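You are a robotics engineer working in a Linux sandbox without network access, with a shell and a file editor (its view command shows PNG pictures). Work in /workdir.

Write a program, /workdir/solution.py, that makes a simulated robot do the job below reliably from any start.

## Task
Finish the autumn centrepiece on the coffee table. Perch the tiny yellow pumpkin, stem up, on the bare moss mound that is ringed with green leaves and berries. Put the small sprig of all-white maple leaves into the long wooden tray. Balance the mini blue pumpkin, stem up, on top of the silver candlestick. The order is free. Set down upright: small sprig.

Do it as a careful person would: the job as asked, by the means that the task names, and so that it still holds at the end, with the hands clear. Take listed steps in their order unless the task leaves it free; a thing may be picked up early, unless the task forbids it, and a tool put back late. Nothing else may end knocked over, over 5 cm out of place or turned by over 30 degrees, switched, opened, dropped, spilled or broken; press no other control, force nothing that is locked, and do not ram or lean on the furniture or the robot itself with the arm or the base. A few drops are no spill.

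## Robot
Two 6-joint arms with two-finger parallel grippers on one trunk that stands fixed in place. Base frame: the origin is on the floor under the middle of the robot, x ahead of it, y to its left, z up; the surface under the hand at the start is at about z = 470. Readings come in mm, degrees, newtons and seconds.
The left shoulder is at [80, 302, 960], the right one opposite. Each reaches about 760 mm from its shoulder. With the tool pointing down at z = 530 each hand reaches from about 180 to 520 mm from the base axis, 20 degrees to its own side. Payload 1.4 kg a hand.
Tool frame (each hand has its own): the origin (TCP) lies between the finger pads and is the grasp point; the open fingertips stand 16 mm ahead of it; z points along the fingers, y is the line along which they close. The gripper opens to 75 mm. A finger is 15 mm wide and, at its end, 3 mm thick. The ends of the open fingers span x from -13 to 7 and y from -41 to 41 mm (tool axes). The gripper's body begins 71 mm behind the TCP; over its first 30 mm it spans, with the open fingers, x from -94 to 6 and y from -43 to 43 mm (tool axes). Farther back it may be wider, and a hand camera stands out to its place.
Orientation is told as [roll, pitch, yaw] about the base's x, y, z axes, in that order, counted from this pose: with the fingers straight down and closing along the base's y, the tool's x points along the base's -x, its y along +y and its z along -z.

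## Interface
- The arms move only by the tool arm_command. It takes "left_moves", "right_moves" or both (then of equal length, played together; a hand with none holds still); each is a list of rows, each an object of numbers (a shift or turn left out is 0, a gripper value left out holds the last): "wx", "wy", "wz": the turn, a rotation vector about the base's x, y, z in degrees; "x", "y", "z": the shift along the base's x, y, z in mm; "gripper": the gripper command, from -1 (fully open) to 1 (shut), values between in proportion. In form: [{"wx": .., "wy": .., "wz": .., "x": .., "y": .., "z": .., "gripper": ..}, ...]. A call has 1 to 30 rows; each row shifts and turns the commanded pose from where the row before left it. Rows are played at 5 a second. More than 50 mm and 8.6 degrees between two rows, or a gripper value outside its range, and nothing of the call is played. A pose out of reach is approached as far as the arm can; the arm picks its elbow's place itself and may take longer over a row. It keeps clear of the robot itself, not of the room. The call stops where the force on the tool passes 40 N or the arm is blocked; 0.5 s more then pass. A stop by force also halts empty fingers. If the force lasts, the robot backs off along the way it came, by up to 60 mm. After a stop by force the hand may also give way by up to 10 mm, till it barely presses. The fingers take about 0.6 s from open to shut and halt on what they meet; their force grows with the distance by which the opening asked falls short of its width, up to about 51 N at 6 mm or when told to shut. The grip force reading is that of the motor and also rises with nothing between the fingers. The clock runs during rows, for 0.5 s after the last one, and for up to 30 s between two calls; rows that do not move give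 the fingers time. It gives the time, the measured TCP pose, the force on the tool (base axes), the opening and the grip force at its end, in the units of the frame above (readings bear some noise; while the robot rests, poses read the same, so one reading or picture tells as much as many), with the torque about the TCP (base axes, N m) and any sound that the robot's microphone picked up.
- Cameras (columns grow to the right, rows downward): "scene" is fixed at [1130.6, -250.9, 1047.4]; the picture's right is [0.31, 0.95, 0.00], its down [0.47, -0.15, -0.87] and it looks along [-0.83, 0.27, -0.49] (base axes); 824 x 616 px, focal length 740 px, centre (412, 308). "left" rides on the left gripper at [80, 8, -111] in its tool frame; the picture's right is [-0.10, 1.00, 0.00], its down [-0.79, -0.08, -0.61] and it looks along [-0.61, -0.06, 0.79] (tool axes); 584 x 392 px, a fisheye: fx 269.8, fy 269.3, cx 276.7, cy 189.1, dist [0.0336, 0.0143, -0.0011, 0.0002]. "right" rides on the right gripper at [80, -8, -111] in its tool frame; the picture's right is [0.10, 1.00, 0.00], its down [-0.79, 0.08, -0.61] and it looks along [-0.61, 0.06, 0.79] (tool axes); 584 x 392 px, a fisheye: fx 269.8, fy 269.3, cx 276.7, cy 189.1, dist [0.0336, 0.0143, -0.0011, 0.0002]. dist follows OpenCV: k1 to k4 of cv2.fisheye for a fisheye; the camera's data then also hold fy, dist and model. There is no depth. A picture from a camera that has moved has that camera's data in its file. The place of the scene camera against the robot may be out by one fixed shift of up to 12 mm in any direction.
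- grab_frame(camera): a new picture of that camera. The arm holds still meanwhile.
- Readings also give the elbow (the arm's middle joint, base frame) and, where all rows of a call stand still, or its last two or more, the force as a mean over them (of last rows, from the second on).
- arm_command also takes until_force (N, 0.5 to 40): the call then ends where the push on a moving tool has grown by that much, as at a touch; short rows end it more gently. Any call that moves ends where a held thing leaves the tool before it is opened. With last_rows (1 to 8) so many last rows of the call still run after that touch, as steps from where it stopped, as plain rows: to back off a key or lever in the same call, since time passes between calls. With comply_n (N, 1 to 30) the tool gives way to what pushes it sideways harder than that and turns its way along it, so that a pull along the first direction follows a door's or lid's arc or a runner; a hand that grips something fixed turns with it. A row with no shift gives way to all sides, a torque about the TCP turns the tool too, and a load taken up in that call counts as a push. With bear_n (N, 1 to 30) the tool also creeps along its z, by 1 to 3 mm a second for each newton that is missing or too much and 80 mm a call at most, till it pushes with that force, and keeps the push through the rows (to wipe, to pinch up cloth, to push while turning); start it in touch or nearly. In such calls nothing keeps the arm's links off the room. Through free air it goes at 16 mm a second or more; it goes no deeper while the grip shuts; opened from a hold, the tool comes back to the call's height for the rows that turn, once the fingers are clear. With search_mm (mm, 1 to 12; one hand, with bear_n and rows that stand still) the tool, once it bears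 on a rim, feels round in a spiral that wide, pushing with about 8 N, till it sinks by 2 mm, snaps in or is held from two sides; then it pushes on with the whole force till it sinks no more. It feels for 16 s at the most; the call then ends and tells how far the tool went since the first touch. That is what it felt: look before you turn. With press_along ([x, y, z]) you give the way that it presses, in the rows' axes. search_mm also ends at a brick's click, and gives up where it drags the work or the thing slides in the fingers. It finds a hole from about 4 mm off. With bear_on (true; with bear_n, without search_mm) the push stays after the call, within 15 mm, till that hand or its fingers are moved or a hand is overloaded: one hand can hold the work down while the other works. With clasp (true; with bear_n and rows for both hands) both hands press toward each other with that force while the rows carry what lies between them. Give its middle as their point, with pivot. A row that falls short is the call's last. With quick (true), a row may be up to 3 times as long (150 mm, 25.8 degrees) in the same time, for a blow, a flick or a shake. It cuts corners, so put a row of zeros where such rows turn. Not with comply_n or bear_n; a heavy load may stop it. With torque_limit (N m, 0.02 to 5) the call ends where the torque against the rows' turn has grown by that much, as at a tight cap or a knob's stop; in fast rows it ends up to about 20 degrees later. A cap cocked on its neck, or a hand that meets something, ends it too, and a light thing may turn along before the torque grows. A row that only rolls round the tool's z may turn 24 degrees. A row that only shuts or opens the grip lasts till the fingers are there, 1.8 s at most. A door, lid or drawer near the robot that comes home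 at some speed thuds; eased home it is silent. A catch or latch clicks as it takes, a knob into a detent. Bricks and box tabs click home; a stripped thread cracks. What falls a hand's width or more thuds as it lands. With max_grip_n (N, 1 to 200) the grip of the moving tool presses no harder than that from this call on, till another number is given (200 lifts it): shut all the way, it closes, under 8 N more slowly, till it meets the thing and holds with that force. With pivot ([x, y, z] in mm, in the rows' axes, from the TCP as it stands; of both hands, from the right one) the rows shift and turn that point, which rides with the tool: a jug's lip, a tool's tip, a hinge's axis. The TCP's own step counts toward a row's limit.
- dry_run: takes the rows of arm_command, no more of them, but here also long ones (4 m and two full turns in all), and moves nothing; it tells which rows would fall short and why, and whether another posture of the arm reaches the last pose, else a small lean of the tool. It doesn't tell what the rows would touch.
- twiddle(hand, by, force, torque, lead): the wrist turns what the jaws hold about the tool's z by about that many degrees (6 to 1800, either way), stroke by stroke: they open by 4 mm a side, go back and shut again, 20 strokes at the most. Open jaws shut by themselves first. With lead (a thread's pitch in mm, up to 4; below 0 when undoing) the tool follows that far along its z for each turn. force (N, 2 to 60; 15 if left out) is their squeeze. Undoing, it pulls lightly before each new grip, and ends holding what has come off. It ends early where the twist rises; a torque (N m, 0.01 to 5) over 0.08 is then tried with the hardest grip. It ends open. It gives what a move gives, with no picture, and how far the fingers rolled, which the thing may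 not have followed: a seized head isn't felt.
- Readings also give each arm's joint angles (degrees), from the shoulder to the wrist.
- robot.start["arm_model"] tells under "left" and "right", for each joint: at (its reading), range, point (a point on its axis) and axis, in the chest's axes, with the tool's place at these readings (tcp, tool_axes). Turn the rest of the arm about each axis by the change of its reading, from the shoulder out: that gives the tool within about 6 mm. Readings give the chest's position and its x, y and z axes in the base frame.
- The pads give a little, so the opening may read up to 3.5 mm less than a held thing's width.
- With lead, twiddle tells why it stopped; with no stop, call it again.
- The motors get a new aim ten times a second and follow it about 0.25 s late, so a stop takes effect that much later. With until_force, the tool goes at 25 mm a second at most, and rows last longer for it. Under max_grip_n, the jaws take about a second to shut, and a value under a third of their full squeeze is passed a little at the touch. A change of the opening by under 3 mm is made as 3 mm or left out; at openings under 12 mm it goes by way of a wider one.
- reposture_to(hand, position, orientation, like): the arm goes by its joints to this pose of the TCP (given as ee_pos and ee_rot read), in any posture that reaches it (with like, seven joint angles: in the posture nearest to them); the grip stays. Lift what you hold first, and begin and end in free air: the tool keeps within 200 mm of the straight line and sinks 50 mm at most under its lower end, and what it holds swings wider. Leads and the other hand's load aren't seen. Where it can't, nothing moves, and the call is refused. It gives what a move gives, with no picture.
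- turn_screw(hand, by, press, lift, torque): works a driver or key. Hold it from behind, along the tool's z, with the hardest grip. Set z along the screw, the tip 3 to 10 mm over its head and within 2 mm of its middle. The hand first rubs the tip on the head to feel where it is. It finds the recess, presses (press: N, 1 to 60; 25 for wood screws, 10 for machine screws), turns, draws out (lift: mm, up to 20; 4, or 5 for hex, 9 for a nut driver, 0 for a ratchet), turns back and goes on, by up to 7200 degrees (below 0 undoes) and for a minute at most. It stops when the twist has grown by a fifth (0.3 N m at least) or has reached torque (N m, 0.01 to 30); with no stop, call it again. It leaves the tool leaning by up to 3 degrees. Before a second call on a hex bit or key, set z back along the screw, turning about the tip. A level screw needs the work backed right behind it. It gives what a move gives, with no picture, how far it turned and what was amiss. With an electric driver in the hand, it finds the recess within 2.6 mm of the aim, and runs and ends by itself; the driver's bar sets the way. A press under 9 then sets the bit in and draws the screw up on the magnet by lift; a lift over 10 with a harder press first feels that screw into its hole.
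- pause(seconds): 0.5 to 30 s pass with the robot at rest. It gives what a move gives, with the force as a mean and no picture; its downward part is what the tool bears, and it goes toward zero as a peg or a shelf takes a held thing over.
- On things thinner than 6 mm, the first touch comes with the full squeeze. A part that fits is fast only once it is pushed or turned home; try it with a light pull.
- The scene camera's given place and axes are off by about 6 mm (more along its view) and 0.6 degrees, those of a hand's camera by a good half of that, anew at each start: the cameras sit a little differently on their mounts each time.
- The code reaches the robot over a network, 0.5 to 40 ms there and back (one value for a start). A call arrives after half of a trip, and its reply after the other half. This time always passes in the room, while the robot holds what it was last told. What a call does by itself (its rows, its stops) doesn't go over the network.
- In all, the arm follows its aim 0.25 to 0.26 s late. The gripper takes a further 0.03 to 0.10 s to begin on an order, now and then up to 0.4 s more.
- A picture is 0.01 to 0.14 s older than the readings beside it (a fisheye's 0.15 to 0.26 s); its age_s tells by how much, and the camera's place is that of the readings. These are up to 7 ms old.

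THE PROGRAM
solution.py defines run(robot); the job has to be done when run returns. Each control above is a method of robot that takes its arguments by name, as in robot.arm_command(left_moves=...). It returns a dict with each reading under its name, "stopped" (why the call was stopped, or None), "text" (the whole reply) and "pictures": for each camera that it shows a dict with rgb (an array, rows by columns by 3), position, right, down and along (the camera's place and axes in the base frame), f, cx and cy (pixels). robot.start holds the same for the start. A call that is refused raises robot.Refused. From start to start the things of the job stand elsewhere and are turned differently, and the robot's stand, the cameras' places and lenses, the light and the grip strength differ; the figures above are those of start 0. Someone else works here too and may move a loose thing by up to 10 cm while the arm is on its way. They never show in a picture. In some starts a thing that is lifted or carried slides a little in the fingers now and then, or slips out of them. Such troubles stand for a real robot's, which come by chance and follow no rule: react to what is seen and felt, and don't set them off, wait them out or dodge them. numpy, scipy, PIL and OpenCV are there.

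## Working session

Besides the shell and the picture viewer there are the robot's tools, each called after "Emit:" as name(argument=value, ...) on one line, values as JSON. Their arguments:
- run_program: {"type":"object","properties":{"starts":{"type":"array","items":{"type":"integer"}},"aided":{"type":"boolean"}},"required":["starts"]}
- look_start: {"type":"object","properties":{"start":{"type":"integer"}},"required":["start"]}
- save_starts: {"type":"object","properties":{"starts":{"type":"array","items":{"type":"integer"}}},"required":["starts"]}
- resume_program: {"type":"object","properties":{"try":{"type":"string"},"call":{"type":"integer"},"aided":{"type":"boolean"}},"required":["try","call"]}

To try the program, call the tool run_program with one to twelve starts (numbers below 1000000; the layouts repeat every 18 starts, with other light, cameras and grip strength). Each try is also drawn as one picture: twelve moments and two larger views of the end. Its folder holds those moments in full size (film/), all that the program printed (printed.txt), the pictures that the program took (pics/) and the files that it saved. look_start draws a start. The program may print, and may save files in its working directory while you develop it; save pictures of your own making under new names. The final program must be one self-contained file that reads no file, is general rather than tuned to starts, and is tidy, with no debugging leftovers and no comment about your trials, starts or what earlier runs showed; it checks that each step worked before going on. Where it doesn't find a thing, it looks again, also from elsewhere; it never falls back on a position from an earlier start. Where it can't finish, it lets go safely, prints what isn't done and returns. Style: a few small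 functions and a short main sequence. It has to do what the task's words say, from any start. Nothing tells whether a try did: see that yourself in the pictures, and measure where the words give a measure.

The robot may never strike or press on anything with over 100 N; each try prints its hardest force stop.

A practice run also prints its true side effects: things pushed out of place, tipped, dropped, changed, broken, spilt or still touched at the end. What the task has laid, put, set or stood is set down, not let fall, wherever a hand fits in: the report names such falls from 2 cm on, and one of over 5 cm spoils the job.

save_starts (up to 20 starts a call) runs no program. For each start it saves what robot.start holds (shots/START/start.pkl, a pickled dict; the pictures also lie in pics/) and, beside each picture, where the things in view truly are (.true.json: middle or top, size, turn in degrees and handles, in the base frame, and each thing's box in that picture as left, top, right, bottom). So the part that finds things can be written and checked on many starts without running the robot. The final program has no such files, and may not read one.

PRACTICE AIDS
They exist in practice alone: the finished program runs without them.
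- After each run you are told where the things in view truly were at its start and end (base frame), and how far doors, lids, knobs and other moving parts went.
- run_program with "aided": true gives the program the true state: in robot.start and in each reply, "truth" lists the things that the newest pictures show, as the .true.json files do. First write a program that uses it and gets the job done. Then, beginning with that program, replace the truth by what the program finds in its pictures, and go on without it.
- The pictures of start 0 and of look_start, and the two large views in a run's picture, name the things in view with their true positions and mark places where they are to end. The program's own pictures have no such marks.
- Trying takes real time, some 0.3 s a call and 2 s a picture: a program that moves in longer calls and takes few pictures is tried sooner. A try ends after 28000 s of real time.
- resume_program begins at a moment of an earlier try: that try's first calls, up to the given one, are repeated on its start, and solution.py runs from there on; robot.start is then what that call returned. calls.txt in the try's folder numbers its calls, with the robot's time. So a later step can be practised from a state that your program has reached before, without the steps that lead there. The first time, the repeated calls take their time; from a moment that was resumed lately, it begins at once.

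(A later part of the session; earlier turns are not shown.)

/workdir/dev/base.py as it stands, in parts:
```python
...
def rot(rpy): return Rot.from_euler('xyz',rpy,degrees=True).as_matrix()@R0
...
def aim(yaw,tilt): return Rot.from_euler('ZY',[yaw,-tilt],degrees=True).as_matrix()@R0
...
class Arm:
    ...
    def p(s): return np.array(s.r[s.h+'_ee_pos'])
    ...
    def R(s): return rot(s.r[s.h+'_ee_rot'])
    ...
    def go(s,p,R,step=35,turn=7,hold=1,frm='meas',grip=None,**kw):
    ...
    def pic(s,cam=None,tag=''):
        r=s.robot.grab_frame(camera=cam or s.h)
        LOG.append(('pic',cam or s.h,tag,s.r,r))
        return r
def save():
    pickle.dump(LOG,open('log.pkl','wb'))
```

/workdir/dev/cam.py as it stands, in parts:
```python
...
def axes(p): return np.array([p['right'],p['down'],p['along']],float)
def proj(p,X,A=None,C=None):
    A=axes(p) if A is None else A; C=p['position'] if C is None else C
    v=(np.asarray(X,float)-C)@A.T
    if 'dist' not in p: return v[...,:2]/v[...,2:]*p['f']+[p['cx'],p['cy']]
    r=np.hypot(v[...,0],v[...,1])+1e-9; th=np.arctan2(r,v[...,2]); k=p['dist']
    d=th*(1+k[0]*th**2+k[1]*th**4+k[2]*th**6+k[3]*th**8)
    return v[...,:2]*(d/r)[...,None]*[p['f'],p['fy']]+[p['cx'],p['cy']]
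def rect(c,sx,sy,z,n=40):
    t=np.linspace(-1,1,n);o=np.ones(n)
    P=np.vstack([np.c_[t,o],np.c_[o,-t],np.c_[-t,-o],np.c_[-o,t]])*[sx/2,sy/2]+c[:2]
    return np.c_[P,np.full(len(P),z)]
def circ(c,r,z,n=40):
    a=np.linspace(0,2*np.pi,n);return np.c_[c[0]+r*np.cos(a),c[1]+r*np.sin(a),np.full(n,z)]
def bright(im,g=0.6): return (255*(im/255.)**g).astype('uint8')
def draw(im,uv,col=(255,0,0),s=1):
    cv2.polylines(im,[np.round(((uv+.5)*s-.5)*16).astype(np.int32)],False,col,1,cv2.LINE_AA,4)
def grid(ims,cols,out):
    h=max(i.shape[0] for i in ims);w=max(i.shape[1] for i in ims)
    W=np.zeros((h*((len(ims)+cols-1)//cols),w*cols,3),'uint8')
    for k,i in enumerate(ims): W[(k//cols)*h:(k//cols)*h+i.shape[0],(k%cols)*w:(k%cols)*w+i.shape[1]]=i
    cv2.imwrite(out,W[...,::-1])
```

View /workdir/pics/m.png

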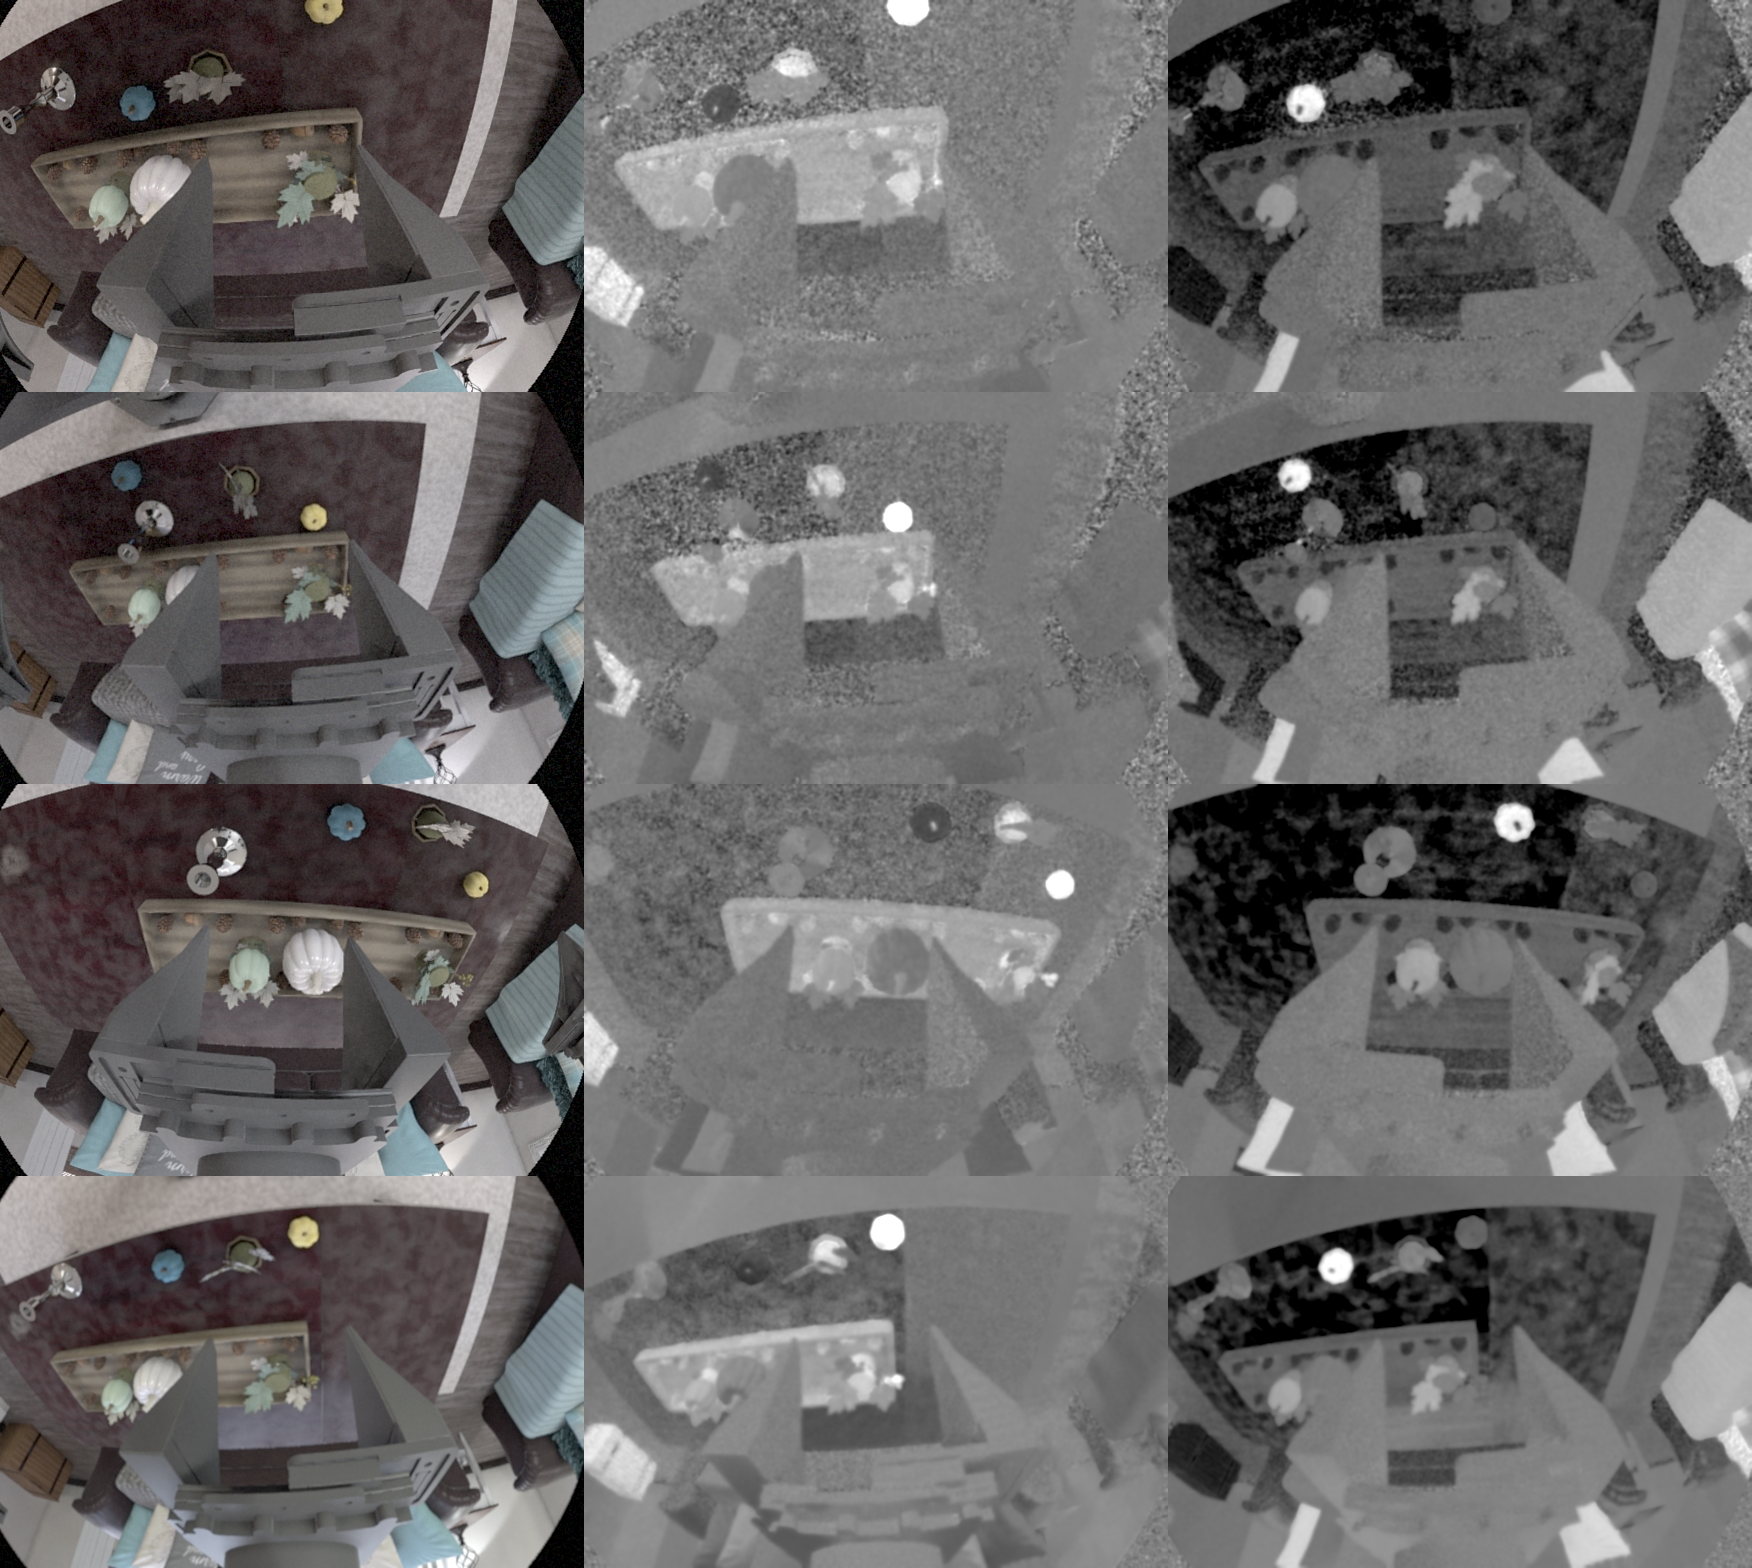

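```bash
cd /workdir; cat > dev/truepose.py <<'E'
from cam import *
from kin import rot
from scipy.optimize import least_squares
from scipy.ndimage import map_coordinates
def feats(im,s=1.0):
    f=cv2.GaussianBlur(im.astype('float32'),(0,0),s)
    l=np.log(f+8)
    return f,l
def tray_edges(tc,C,n=(12,36)):
    out=[];nn=[]
    for ax,half,oh,m in ((0,105,350,n[1]),(1,350,105,n[0])):
        for sg in (-1,1):
            P=np.zeros((m,3));P[:,ax]=tc[ax]+sg*half;P[:,1-ax]=tc[1-ax]+np.linspace(-oh+8,oh-8,m)
            outside=(C[ax]-tc[ax])*sg>half
            P[:,2]=470 if outside else 515
            t=np.zeros((m,3));t[:,1-ax]=1
            o=np.zeros((m,3));o[:,ax]=sg
            if outside:o[:,2]=-1
            out.append(P);nn.append(np.stack([t,o],1))
    return np.vstack(out),np.vstack(nn)
def gripmask(uv):
    return uv[:,1]<np.interp(uv[:,0],[90,190,222,223,335,336,365,480],[300,140,140,270,270,135,135,280])
def pose(p,x,tcp):
    D=Rot.from_rotvec(x[3:],degrees=True).as_matrix()
    return axes(p)@D.T, tcp+D@(p['position']-tcp)+x[:3]
def sph(c,size,n=300):
    i=np.arange(n)+.5;z=1-2*i/n;a=i*2.399963;r=np.sqrt(1-z*z)
    return c+np.c_[r*np.cos(a),r*np.sin(a),z]*np.array(size)/2
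SH={'mini pumpkin':(-6,[57,57,50]),'tiny yellow pumpkin':(-4,[50,50,43]),'pine cone':(-4,None),'large acorn':(0,[33,33,30])}
def fit(p,truth,tcp,tc):
    items=[]
    for t in truth:
        if t['name'] in SH and 'box' in t and t['centre'][0]>150:
            b=np.array(t['box'],float)
            if b[0]<2 or b[1]<2 or b[2]>581: continue
            dz,sz=SH[t['name']]
            if sz is None: sz=np.array(t['size'])*[1,1,.85]
            items.append((sph(np.array(t['centre'])+[0,0,dz],sz),b-[0,0,0,0],1 if 'pumpkin' in t['name'] else .35))
    def rb(x):
        A,C=pose(p,x,tcp);r=[]
        for S,b,w in items:
            uv=proj(p,S,A,C);r.append((np.r_[uv.min(0),uv.max(0)]-b+[.5,.5,.5,.5])*w)
        return np.concatenate(r+[x[:3]/30,x[3:]/20])
    x=least_squares(rb,np.zeros(6),loss='soft_l1',f_scale=1).x
    x=least_squares(rb,x,loss='cauchy',f_scale=1).x
    f,l=feats(p['rgb']);W=(l[...,1]-l[...,2])+.5*(l[...,1]-l[...,0])+.15*l[...,1]
    for rng in (10,6,4,3):
        A,C=pose(p,x,tcp);P,N=tray_edges(tc,C)
        uv=proj(p,P,A,C);t=proj(p,P+N[:,0],A,C)-uv;o=proj(p,P+N[:,1],A,C)-uv
        n=np.c_[t[:,1],-t[:,0]];n/=np.linalg.norm(n,axis=1)[:,None];n*=np.sign((n*o).sum(1))[:,None]
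        t=np.c_[-n[:,1],n[:,0]]
        ok=gripmask(uv)&(uv[:,1]>6)&(np.hypot(uv[:,0]-277,uv[:,1]-189)<285)&(uv[:,0]>6)
        s=np.arange(-rng-2,rng+2.1,.5)
        pr=0
        for k in (-2,0,2):
            q=uv[:,None]+s[None,:,None]*n[:,None]+k*t[:,None]
            pr=pr+map_coordinates(W,[q[...,1],q[...,0]],order=1,mode='nearest')/3
        g=pr[:,:-8]-pr[:,8:];j=g.argmax(1);ok&=g.max(1)>.12
        q=uv+s[4:-4][j][:,None]*n
        def re(x):
            A,C=pose(p,x,tcp);return np.r_[((proj(p,P[ok],A,C)-q[ok])*n[ok]).sum(1),rb(x)]
        r=least_squares(re,x,loss='cauchy',f_scale=.8);x=r.x
    cov=np.linalg.inv(r.jac.T@r.jac)
    return x,np.sqrt(np.diag(cov)),q[ok],len(items)
def traypos(truth):
    for t in truth:
        if t['name']=='centre tray': return np.array(t['top'][:2])
        if t['name']=='centrepiece tray': return np.array(t['centre'][:2])
if __name__=='__main__':
    import sys
    L=pickle.load(open(sys.argv[1]+'/log.pkl','rb'))
    P=[l for l in L if l[0]=='pic' and l[1]!='scene']
    tc=traypos(sum([l[4]['truth'] for l in P],[]))
    ims=[];res=[]
    for l in P:
        h=l[1];p=l[4]['pictures'][h];tcp=np.array(l[3][h+'_ee_pos'])
        x,sd,q,n=fit(p,l[4]['truth'],tcp,tc)
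        res.append((h,l[3][h+'_joint angles'],x,sd))
        print(h[0],tcp.round(),np.delete(np.round(l[3][h+'_joint angles']),2),'d',x[:3],'w',x[3:],'sd',sd[:3].max().round(1),sd[3:].max().round(1),n,len(q))
        im=bright(p['rgb']);A,C=pose(p,x,tcp)
        draw(im,proj(p,rect(tc,210,700,515),A,C));draw(im,proj(p,circ(tc+[4,276],28,547),A,C))
        for u in q: cv2.circle(im,tuple(np.round(u).astype(int)),1,(0,255,0),-1)
        ims.append(im)
    pickle.dump(res,open(sys.argv[1]+'/poses.pkl','wb'))
    grid([ims[i] for i in np.linspace(0,len(ims)-1,6).astype(int)],3,'pics/m.png')
E
python3 dev/truepose.py runs/002_start1
```

```text
l [366. 223. 793.] [ 13.  32. 108.  41.  90.  13.] d [ 10.3  -4.2 -13.4] w [-1.5 -2.6 -1.1] sd 5.3 0.7 0 71
l [450. 112. 705.] [24. 63. 73. 43. 90. 23.] d [ 8.5 -5.3 -9.5] w [-1.3 -2.2 -0.9] sd 3.1 0.5 0 75
l [448. 110. 652.] [24. 72. 69. 40. 90. 24.] d [  6.9  -2.9 -11.4] w [-1.4 -2.1 -1. ] sd 3.9 0.5 0 62
l [386. 112. 629.] [27. 66. 89. 26. 90. 27.] d [-1.9 -7.6  6.3] w [ 0.3 -1.8  0.2] sd 21.6 1.8 0 45
l [385. 160. 641.] [ 25.  56. 110.   7.  84. -35.] d [ 3.5 -0.  -0.1] w [-1.2 -0.8 -1.1] sd 30.0 4.7 0 39
l [392. 200. 617.] [  9.  59. 116.  -1.  60. -79.] d [-1.1 -0.   1.3] w [-0.6 -2.7 -1. ] sd 30.0 5.1 0 36
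l [391. 112. 650.] [26. 62. 92. 25. 89. 26.] d [ 10.   -0.6 -11.4] w [-2.  -2.  -1.1] sd 10.5 0.9 0 54
l [388.  60. 640.] [34. 62. 94. 25. 99. 94.] d [ 6.4 -1.8 -4.2] w [-1.5 -1.1 -0.9] sd 14.9 1.5 0 31
l [386.  40. 630.] [ 42.  69.  81.  40. 113. 114.] d [ 4.1 -3.6  8.3] w [-2.8  1.  -1.1] sd 24.4 1.7 0 34
l [383. 113. 671.] [27. 59. 93. 29. 91. 28.] d [  7.1  -7.3 -11.1] w [-1.3 -1.8 -1.1] sd 5.4 0.5 0 61
l [546. 225. 707.] [ 8. 90. 17. 73. 90.  9.] d [ -3.6  33.8 -56.1] w [-8.7 -7.1 -1.5] sd 27.0 12.2 0 14
l [555. 226. 712.] [ 8. 90. 16. 73. 90.  8.] d [ -5.9 -31.9  20.5] w [ 1.8 -6.5 -4.9] sd 12.9 3.1 0 20
l [564. 273. 637.] [ 3. 71. 76. 11. 91.  3.] d [ 1.3 -5.4  0.1] w [-0.7 -3.8 -1.8] sd 28.9 8.5 0 29
l [579. 274. 636.] [  4.  68. 100. -34.  92.   3.] d [2.4 2.3 5.6] w [-1.2 -4.4 -3.4] sd 29.6 9.7 0 19
l [392. 328. 794.] [ -4.  35. 103.  43.  90.  -5.] d [12.2 -6.2 -7.2] w [-0.8 -2.1 -1.1] sd 5.8 0.9 0 83
```

View /workdir/pics/m.png

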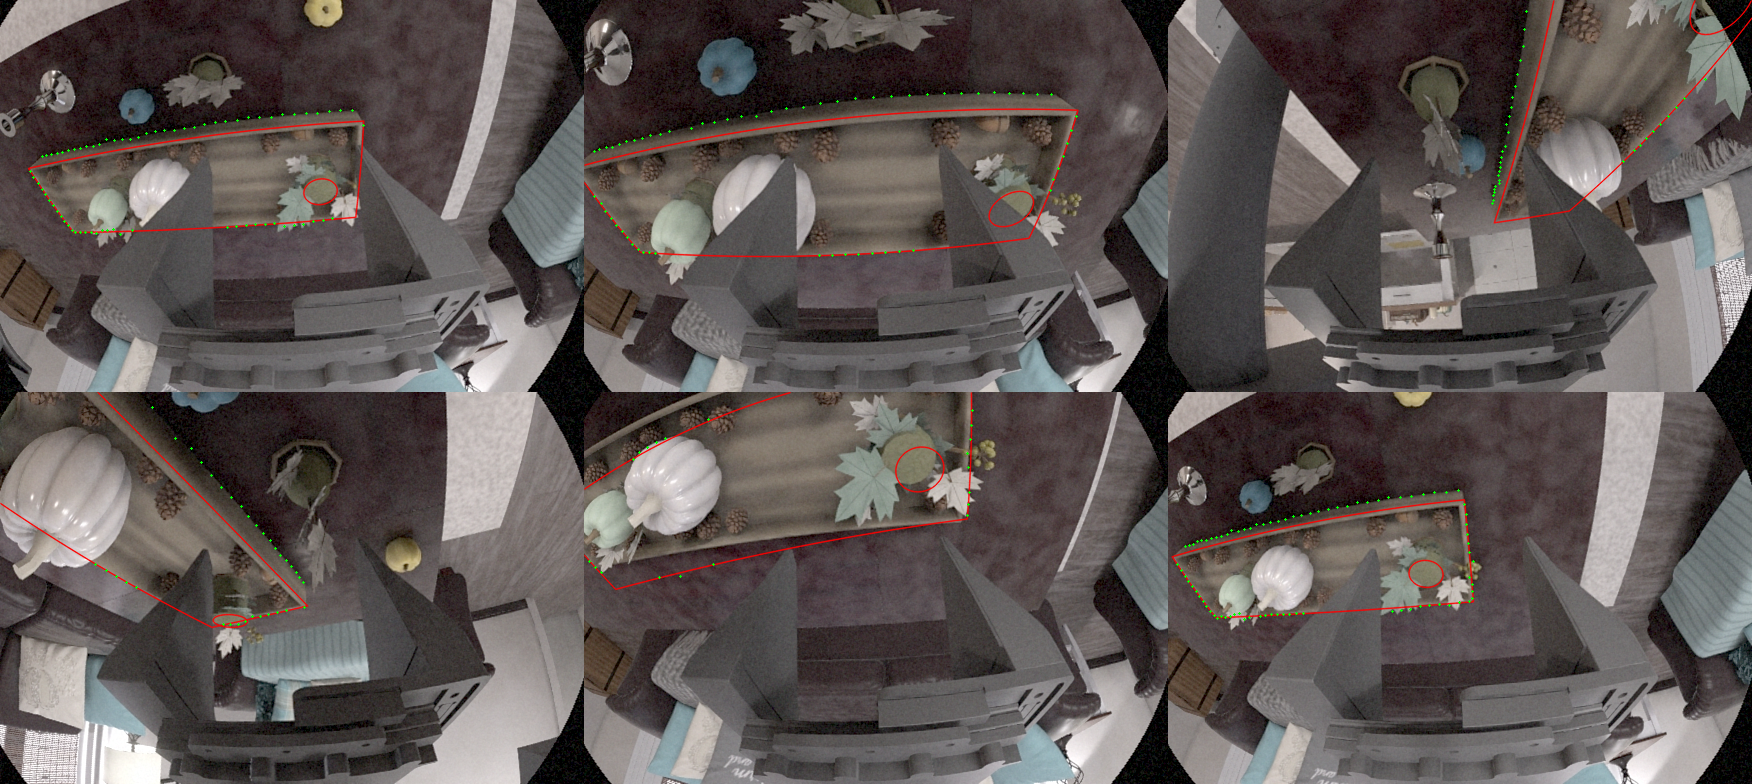

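```bash
cd /workdir; python3 - <<'E'
import pickle
L=pickle.load(open('runs/002_start1/log.pkl','rb'))
P=[l for l in L if l[0]=='pic']
for t in P[10][4]['truth'][:5]: print(t)
print(P[10][4]['pictures']['left']['position'],P[10][3]['left_ee_pos'],P[10][3]['text'][-400:])
print(P[10][4]['text'])
E
ls runs/002_start1/film; tail -12 runs/002_start1/calls.txt | cut -c1-200
```

```text
{'name': 'tiny yellow pumpkin', 'centre': [307.0, 287.0, 494.0], 'size': [50.0, 51.0, 48.0], 'yaw': -11.0, 'tilt': 0, 'foot_top_z': [470.0, 518.0]}
{'name': 'moss mound with leaves and berries', 'centre': [579.0, 272.0, 538.0], 'size': [168.0, 123.0, 122.0], 'yaw': -90.0, 'tilt': 0, 'foot_top_z': [477.0, 599.0]}
{'name': 'white leaf pick', 'centre': [388.0, 111.0, 530.0], 'size': [127.0, 78.0, 123.0], 'yaw': -97.0, 'tilt': 0, 'foot_top_z': [469.0, 592.0]}
{'name': 'centre tray', 'top': [581.0, -12.0, 478.0], 'size': [684.0, 194.0], 'yaw': -90.0}
{'name': 'mini pumpkin', 'centre': [411.0, -27.0, 500.0], 'size': [58.0, 57.0, 59.0], 'yaw': 39.0, 'tilt': 0, 'foot_top_z': [470.0, 529.0]}
[465.5 232.  817.6] [546.4, 225.3, 706.7] t_ee_rot: [-0.2, 0.6, -0.1]
right_ft_force: [1.4, 1.1, -1.4]
right_ft_torque: [-0.01, 0.04, -0.05]
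right_width: 75.0
right_grasp_force: 0.1
right_joint angles: [17.8, 25.9, 0.0, 117.1, 37.7, 90.0, 17.9]
right_elbow: [188.9, -258.9, 1197.9]
left joints allow a turn about the tool's z of: [30.0, -20.0]
chest position: [0.0, -0.0, 960.0]
chest axes: [[1.0, 0.0, 0.0], [0.0, 1.0, 0.0], [0.0, 0.0, 1.0]]
taken
00_0s.png
01_5s.png
02_5s.png
03_10s.png
04_16s.png
05_22s.png
06_22s.png
07_28s.png
08_35s.png
09_41s.png
10_41s.png
11_43s.png
39 35.0 s arm_command
40 35.0 s grab_frame
41 37.0 s arm_command
42 37.0 s grab_frame
43 37.7 s arm_command
44 37.8 s grab_frame
45 39.3 s arm_command
46 39.3 s grab_frame
47 40.9 s arm_command
48 40.9 s grab_frame
49 43.2 s arm_command
50 43.3 s grab_frame
```

```bash
cd /workdir; cat > dev/truepose.py <<'E'
from cam import *
from kin import rot
import itertools
from scipy.optimize import least_squares
from scipy.ndimage import map_coordinates
def tray_edges(tc,C,n=(12,36)):
    out=[];nn=[]
    for ax,half,oh,m in ((0,105,350,n[1]),(1,350,105,n[0])):
        for sg in (-1,1):
            P=np.zeros((m,3));P[:,ax]=tc[ax]+sg*half;P[:,1-ax]=tc[1-ax]+np.linspace(-oh+8,oh-8,m)
            outside=(C[ax]-tc[ax])*sg>half
            P[:,2]=470 if outside else 515
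            t=np.zeros((m,3));t[:,1-ax]=1
            o=np.zeros((m,3));o[:,ax]=sg
            if outside:o[:,2]=-1
            out.append(P);nn.append(np.stack([t,o],1))
    return np.vstack(out),np.vstack(nn)
def ell(c,r,C,n=16):
    r=np.array(r,float);d=(C-c)/r;D=np.linalg.norm(d);d/=D
    u=np.cross(d,[1,.1,0]);u/=np.linalg.norm(u);v=np.cross(d,u);a=np.arange(n)*2*np.pi/n
    o=np.outer(np.cos(a),u)+np.outer(np.sin(a),v);t=np.outer(-np.sin(a),u)+np.outer(np.cos(a),v)
    return c+(d/D+o*np.sqrt(1-1/D**2))*r,np.stack([t*r,o*r],1)/r.mean()
def ring(c,r,n=16):
    a=np.arange(n)*2*np.pi/n;o=np.c_[np.cos(a),np.sin(a),0*a]
    return c+r*o,np.stack([np.c_[-np.sin(a),np.cos(a),0*a],o],1)
def gripmask(uv):
    return uv[...,1]<np.interp(uv[...,0],[90,190,222,223,335,336,365,480],[300,140,140,270,270,135,135,280])
def pose(p,x,tcp):
    D=Rot.from_rotvec(x[3:],degrees=True).as_matrix()
    return axes(p)@D.T, tcp+D@(p['position']-tcp)+x[:3]
CONES=[(-80,-44),(-79,29),(-69,-85),(-69,200),(-70,313),(-61,-305),(-66,-185),(-66,70),(74,-190),(74,210),(75,317)]
def model(T,tc,C):
    M=[(*tray_edges(tc,C),0,1)]
    t3=np.r_[tc,0]
    if 'mini pumpkin' in T: M.append((*ell(np.array(T['mini pumpkin']['centre'])+[0,0,-6],[28,28,25],C),1,.7))
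    if 'tiny yellow pumpkin' in T: M.append((*ell(np.array(T['tiny yellow pumpkin']['centre'])+[0,0,-4],[25,25,22],C),2,.7))
    M.append((*ell(t3+[-12,-10,531],[58,58,55],C,24),3,.4))
    M.append((*ell(t3+[-2,-133,559],[36,36,37],C),1,.4))
    if 'candlestick' in T: M.append((*ring(np.array(T['candlestick']['centre'])+[0,0,-68],45),3,.7))
    for c in CONES: M.append((*ell(t3+[*c,498],[16,16,20],C,8),4,.25))
    return np.vstack([m[0] for m in M]),np.vstack([m[1] for m in M]),np.concatenate([[m[2]]*len(m[0]) for m in M]),np.concatenate([[m[3]]*len(m[0]) for m in M])
def chans(im,s):
    l=np.log(cv2.GaussianBlur(im.astype('float32'),(0,0),s)+8);R,G,B=l[...,0],l[...,1],l[...,2]
    return np.array([(G-B)+.5*(G-R)+.15*G,G-R,G-B,G*.5,R-G])
def normals(p,P,N,A,C):
    uv=proj(p,P,A,C);t=proj(p,P+N[:,0],A,C)-uv;o=proj(p,P+N[:,1],A,C)-uv
    n=np.c_[t[:,1],-t[:,0]];n/=np.linalg.norm(n,axis=1)[:,None]+1e-9;n*=np.sign((n*o).sum(1))[:,None]
    ok=gripmask(uv)&(uv[:,1]>4)&(np.hypot(uv[:,0]-277,uv[:,1]-189)<290)&(uv[:,0]>4)
    return uv,n,ok
def samp(W,k,q): return map_coordinates(W,[np.broadcast_to(k,q.shape[:-1]),q[...,1],q[...,0]],order=1,mode='nearest')
def fit(p,T,tcp,tc):
    W=chans(p['rgb'],3);P,N,K,w=model(T,tc,p['position']);best=(-1,0)
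    for a in itertools.product(np.arange(-9,9.1,1.5),np.arange(-12,12.1,1.5),np.arange(-6,6.1,2)):
        x=np.r_[0,0,0,a];A,C=pose(p,x,tcp);uv,n,ok=normals(p,P,N,A,C)
        sc=(np.clip(samp(W,K,uv-5*n)-samp(W,K,uv+5*n),-.1,.25)*ok).sum()
        if sc>best[0]:best=(sc,x)
    x=best[1];W=chans(p['rgb'],1)
    for rng in (10,7,5,4,3):
        A,C=pose(p,x,tcp);P,N,K,w=model(T,tc,C);uv,n,ok=normals(p,P,N,A,C)
        t=np.c_[-n[:,1],n[:,0]];s=np.arange(-rng-2,rng+2.1,.5);pr=0
        for k in (-1.5,0,1.5): pr=pr+samp(W,K[:,None],uv[:,None]+s[None,:,None]*n[:,None]+k*t[:,None])/3
        g=pr[:,:-8]-pr[:,8:];j=g.argmax(1);ok&=g.max(1)>.1
        q=uv+s[4:-4][j][:,None]*n
        def re(x):
            A,C=pose(p,x,tcp);return np.r_[((proj(p,P[ok],A,C)-q[ok])*n[ok]).sum(1)*w[ok],x[:3]/30,x[3:]/20]
        r=least_squares(re,x,loss='cauchy',f_scale=rng/4);x=r.x
    cov=np.linalg.inv(r.jac.T@r.jac)
    return x,cov,q[ok],uv
def traypos(truth):
    for t in truth:
        if t['name']=='centre tray': return np.array(t['top'][:2])
        if t['name']=='centrepiece tray': return np.array(t['centre'][:2])
if __name__=='__main__':
    import sys
    L=pickle.load(open(sys.argv[1]+'/log.pkl','rb'))
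    P=[l for l in L if l[0]=='pic' and l[1]!='scene']
    al=sum([l[4]['truth'] for l in P],[]);tc=traypos(al);T={t['name']:t for t in al if 'centre' in t}
    ims=[];res=[]
    for l in P:
        h=l[1];p=l[4]['pictures'][h];tcp=np.array(l[3][h+'_ee_pos'])
        x,cov,q,uv=fit(p,T,tcp,tc);sd=np.sqrt(np.diag(cov))
        res.append((h,l[3][h+'_joint angles'],x,cov,tcp,l[3][h+'_ee_rot']))
        print(h[0],tcp.round(),np.delete(np.round(l[3][h+'_joint angles']),2),'d',x[:3],'w',x[3:],'sd',sd[:3].max().round(1),sd[3:].max().round(1),len(q))
        im=bright(p['rgb']);A,C=pose(p,x,tcp)
        draw(im,proj(p,circ(tc+[4,276],28,547),A,C))
        for u in uv: cv2.circle(im,tuple(np.round(u).astype(int)),1,(255,0,0),-1)
        ims.append(im)
    pickle.dump(res,open(sys.argv[1]+'/poses.pkl','wb'))
    grid([ims[i] for i in np.linspace(0,len(ims)-1,6).astype(int)],3,'pics/m.png')
E
time python3 dev/truepose.py runs/002_start1
```

```text
l [366. 223. 793.] [ 13.  32. 108.  41.  90.  13.] d [ 11.4  -4.8 -10.6] w [-1.4 -2.2 -1. ] sd 2.3 0.3 176
l [450. 112. 705.] [24. 63. 73. 43. 90. 23.] d [ 8.5 -5.8 -9.6] w [-1.3 -2.2 -0.9] sd 1.5 0.3 179
l [448. 110. 652.] [24. 72. 69. 40. 90. 24.] d [  7.2  -3.7 -10.8] w [-1.3 -2.  -0.9] sd 1.4 0.3 151
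l [386. 112. 629.] [27. 66. 89. 26. 90. 27.] d [  6.8  -8.  -10.1] w [-1.2 -2.2 -0.7] sd 1.3 0.3 119
l [385. 160. 641.] [ 25.  56. 110.   7.  84. -35.] d [  2.3 -14.8  -4.6] w [-1.1 -1.7 -1.1] sd 3.7 0.7 94
l [392. 200. 617.] [  9.  59. 116.  -1.  60. -79.] d [ -1.6 -19.5  -4.1] w [-1.2 -3.4 -1.3] sd 3.5 0.5 91
l [391. 112. 650.] [26. 62. 92. 25. 89. 26.] d [ 7.9 -7.9 -9.1] w [-1.3 -2.1 -0.6] sd 1.4 0.2 139
l [388.  60. 640.] [34. 62. 94. 25. 99. 94.] d [  6.4   1.1 -12.7] w [-0.9 -2.3 -0.6] sd 1.9 0.4 108
l [386.  40. 630.] [ 42.  69.  81.  40. 113. 114.] d [  5.7   4.1 -10.6] w [-1.4 -1.6 -0.5] sd 2.0 0.3 90
l [383. 113. 671.] [27. 59. 93. 29. 91. 28.] d [  5.8  -9.6 -11. ] w [-1.1 -2.  -0.9] sd 1.4 0.2 146
l [546. 225. 707.] [ 8. 90. 17. 73. 90.  9.] d [34.7 -9.4  6.3] w [-1.5 -6.1 -1.2] sd 3.5 0.8 120
l [555. 226. 712.] [ 8. 90. 16. 73. 90.  8.] d [25.3 -9.8 -0.8] w [-0.9 -4.8 -1. ] sd 3.7 0.8 119
l [564. 273. 637.] [ 3. 71. 76. 11. 91.  3.] d [ 7.8 -9.   6.9] w [-0.  -0.6 -1. ] sd 3.4 0.8 48
l [579. 274. 636.] [  4.  68. 100. -34.  92.   3.] d [12.4  2.1  6.2] w [-1.1 -2.4 -3.1] sd 11.1 2.7 28
l [392. 328. 794.] [ -4.  35. 103.  43.  90.  -5.] d [11.1 -6.1 -8.2] w [-0.8 -2.3 -1.1] sd 2.6 0.4 200
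real	0m7.144s
user	0m7.047s
sys	0m0.213s
```

View /workdir/pics/m.png

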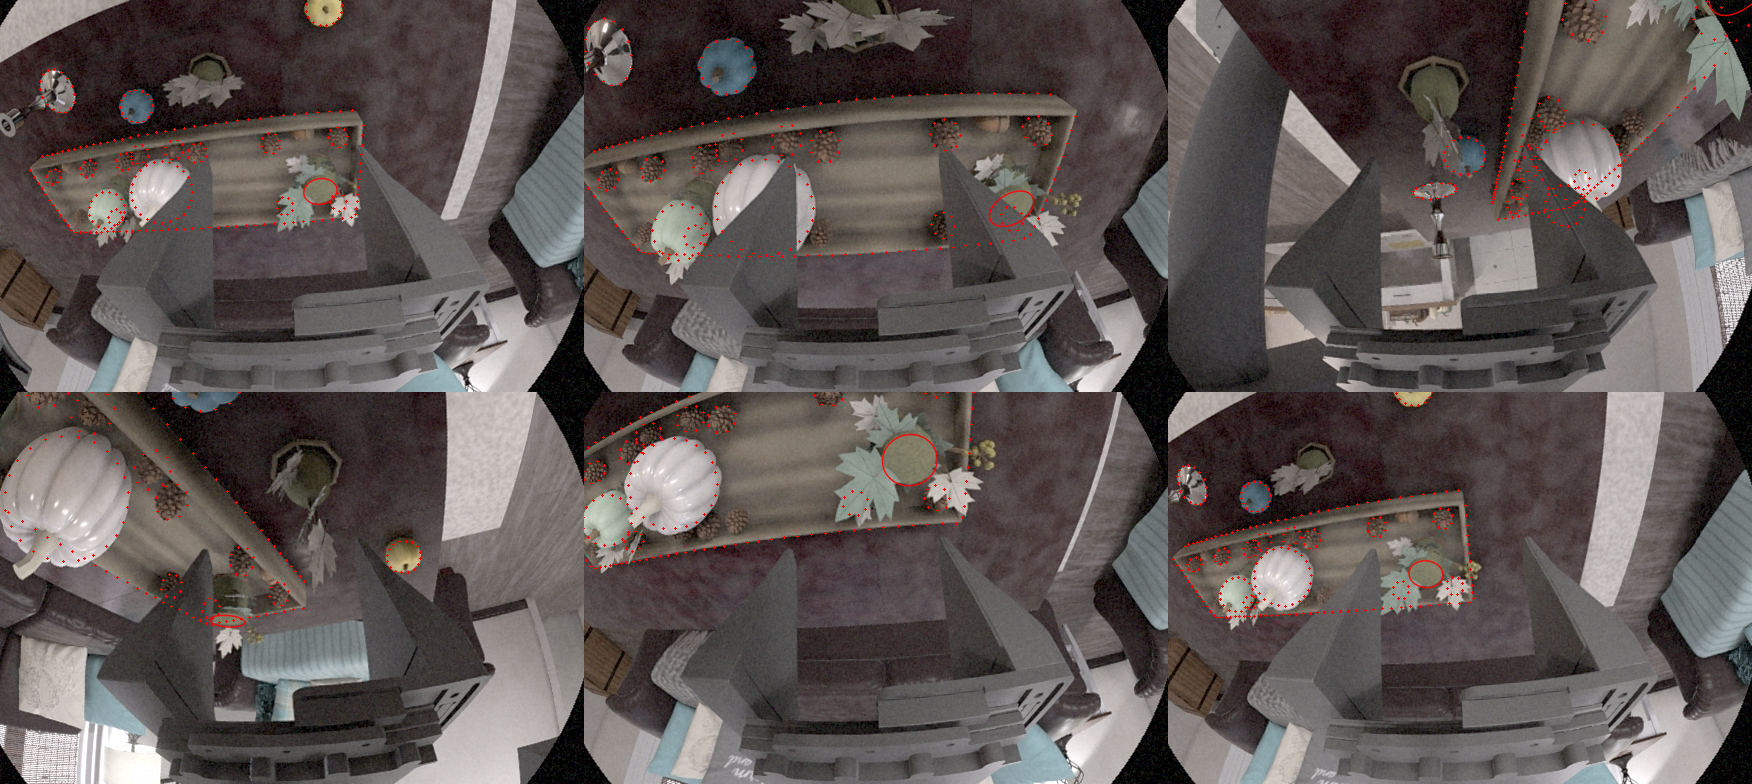

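```bash
cd /workdir; cat >> dev/base.py <<'E'
def ik(h,p,R):
    base=np.array([60,300 if h=='left' else -300,960.])
    I=p-R@[44,0,166.3]-base
    a=np.arctan2(I[1],I[0]);M=Rot.from_euler('z',-a).as_matrix()@R
    z=M[:,2];side=np.arcsin(z[1]);tilt=np.arctan2(z[0],-z[2])
    r=np.hypot(I[0],I[1])-20-74*np.sin(tilt);hh=I[2]+74*np.cos(tilt)
    D=np.hypot(r,hh)
    if D>516: return None,D
    bend=np.arccos((D*D-264**2-252.2**2)/(2*264*252.2))
    q2=np.arctan2(r,hh)-np.arctan2(252.2*np.sin(bend),264+252.2*np.cos(bend))
    q4=bend+np.radians(13.76);q5=np.pi-tilt-q2-q4
    fw=np.array([np.cos(tilt),0,np.sin(tilt)])
    q7=np.arctan2(M[:,1]@fw,-M[:,0]@fw)
    return np.degrees([a,q2,q4,q5,side,q7]),D
E
cat > dev/t.py <<'E'
from base import *
L=pickle.load(open('runs/002_start1/log.pkl','rb'))
for l in [l for l in L if l[0]=='pic'][3:9]:
    for h in ('left',):
        r=l[3];print(ik(h,np.array(r[h+'_ee_pos']),rot(r[h+'_ee_rot'])),r[h+'_joint angles'])
E
python3 dev/t.py
cat > dev/ex2.py <<'E'
def run(robot):
    T={t['name']:t for t in robot.start['truth']}
    tc=np.array(T['moss mound with leaves and berries']['centre'][:2])+[2,-284]
    rng=np.random.default_rng(3)
    A={h:Arm(robot,h) for h in('left','right')}
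    try:
        for h,o,sg in(('left','right',1),('right','left',-1)):
            A[o].go([250,-sg*480,820],aim(0,0),frm='cmd')
            a=A[h];n=0
            while n<18:
                tilt=rng.choice([-20,-10,0,0,10,20,30,40]);yaw=rng.uniform(-70,70);R=aim(yaw,tilt)
                p=np.array([rng.uniform(250,600),tc[1]+sg*rng.uniform(-80,320),rng.uniform(650,800)])
                q,D=ik(h,p,R)
                if q is None or D>505 or D<230 or abs(q[3])>75 or abs(q[5])>100 or sg*p[1]<-120: continue
                c=p+R@[80,0,-111];look=R@[-.27,0,.96];hit=c+look*(490-c[2])/look[2]
                if abs(hit[0]-tc[0])>110 or abs(hit[1]-tc[1])>300 or c[2]<690: continue
                a.go(p,R,frm='cmd');a.pic();n+=1
    finally: save()
E
cat dev/base.py dev/ex2.py > solution.py
```

```text
(array([-26.9,  66.3,  89. ,  25.7,  -0.1, -27.1]), np.float64(409.01660371782674)) [26.9, 66.3, 0.0, 89.0, 25.7, 90.0, 27.1]
(array([-24.6,  55.9, 109.9,   6.6,  -5.8,  35. ]), np.float64(345.050436139782)) [24.6, 55.9, 0.0, 109.9, 6.6, 84.2, -35.0]
(array([ -9.2,  59.1, 116.2,  -1.4, -30.2,  79.1]), np.float64(323.43231970935847)) [9.2, 59.1, 0.0, 116.2, -1.4, 59.9, -79.1]
(array([-26.4,  61.9,  91.8,  25.3,  -0.6, -26.5]), np.float64(401.10442532915687)) [26.3, 62.0, 0.0, 91.7, 25.3, 89.4, 26.4]
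(array([-33.7,  61.8,  94.3,  24.7,   9.1, -93.7]), np.float64(393.9754018193431)) [33.7, 61.8, 0.0, 94.3, 24.7, 99.1, 93.7]
(array([ -42.4,   69.1,   81. ,   40. ,   23.1, -114.4]), np.float64(429.81160415210746)) [42.4, 69.1, 0.0, 81.0, 40.1, 113.1, 114.4]
```

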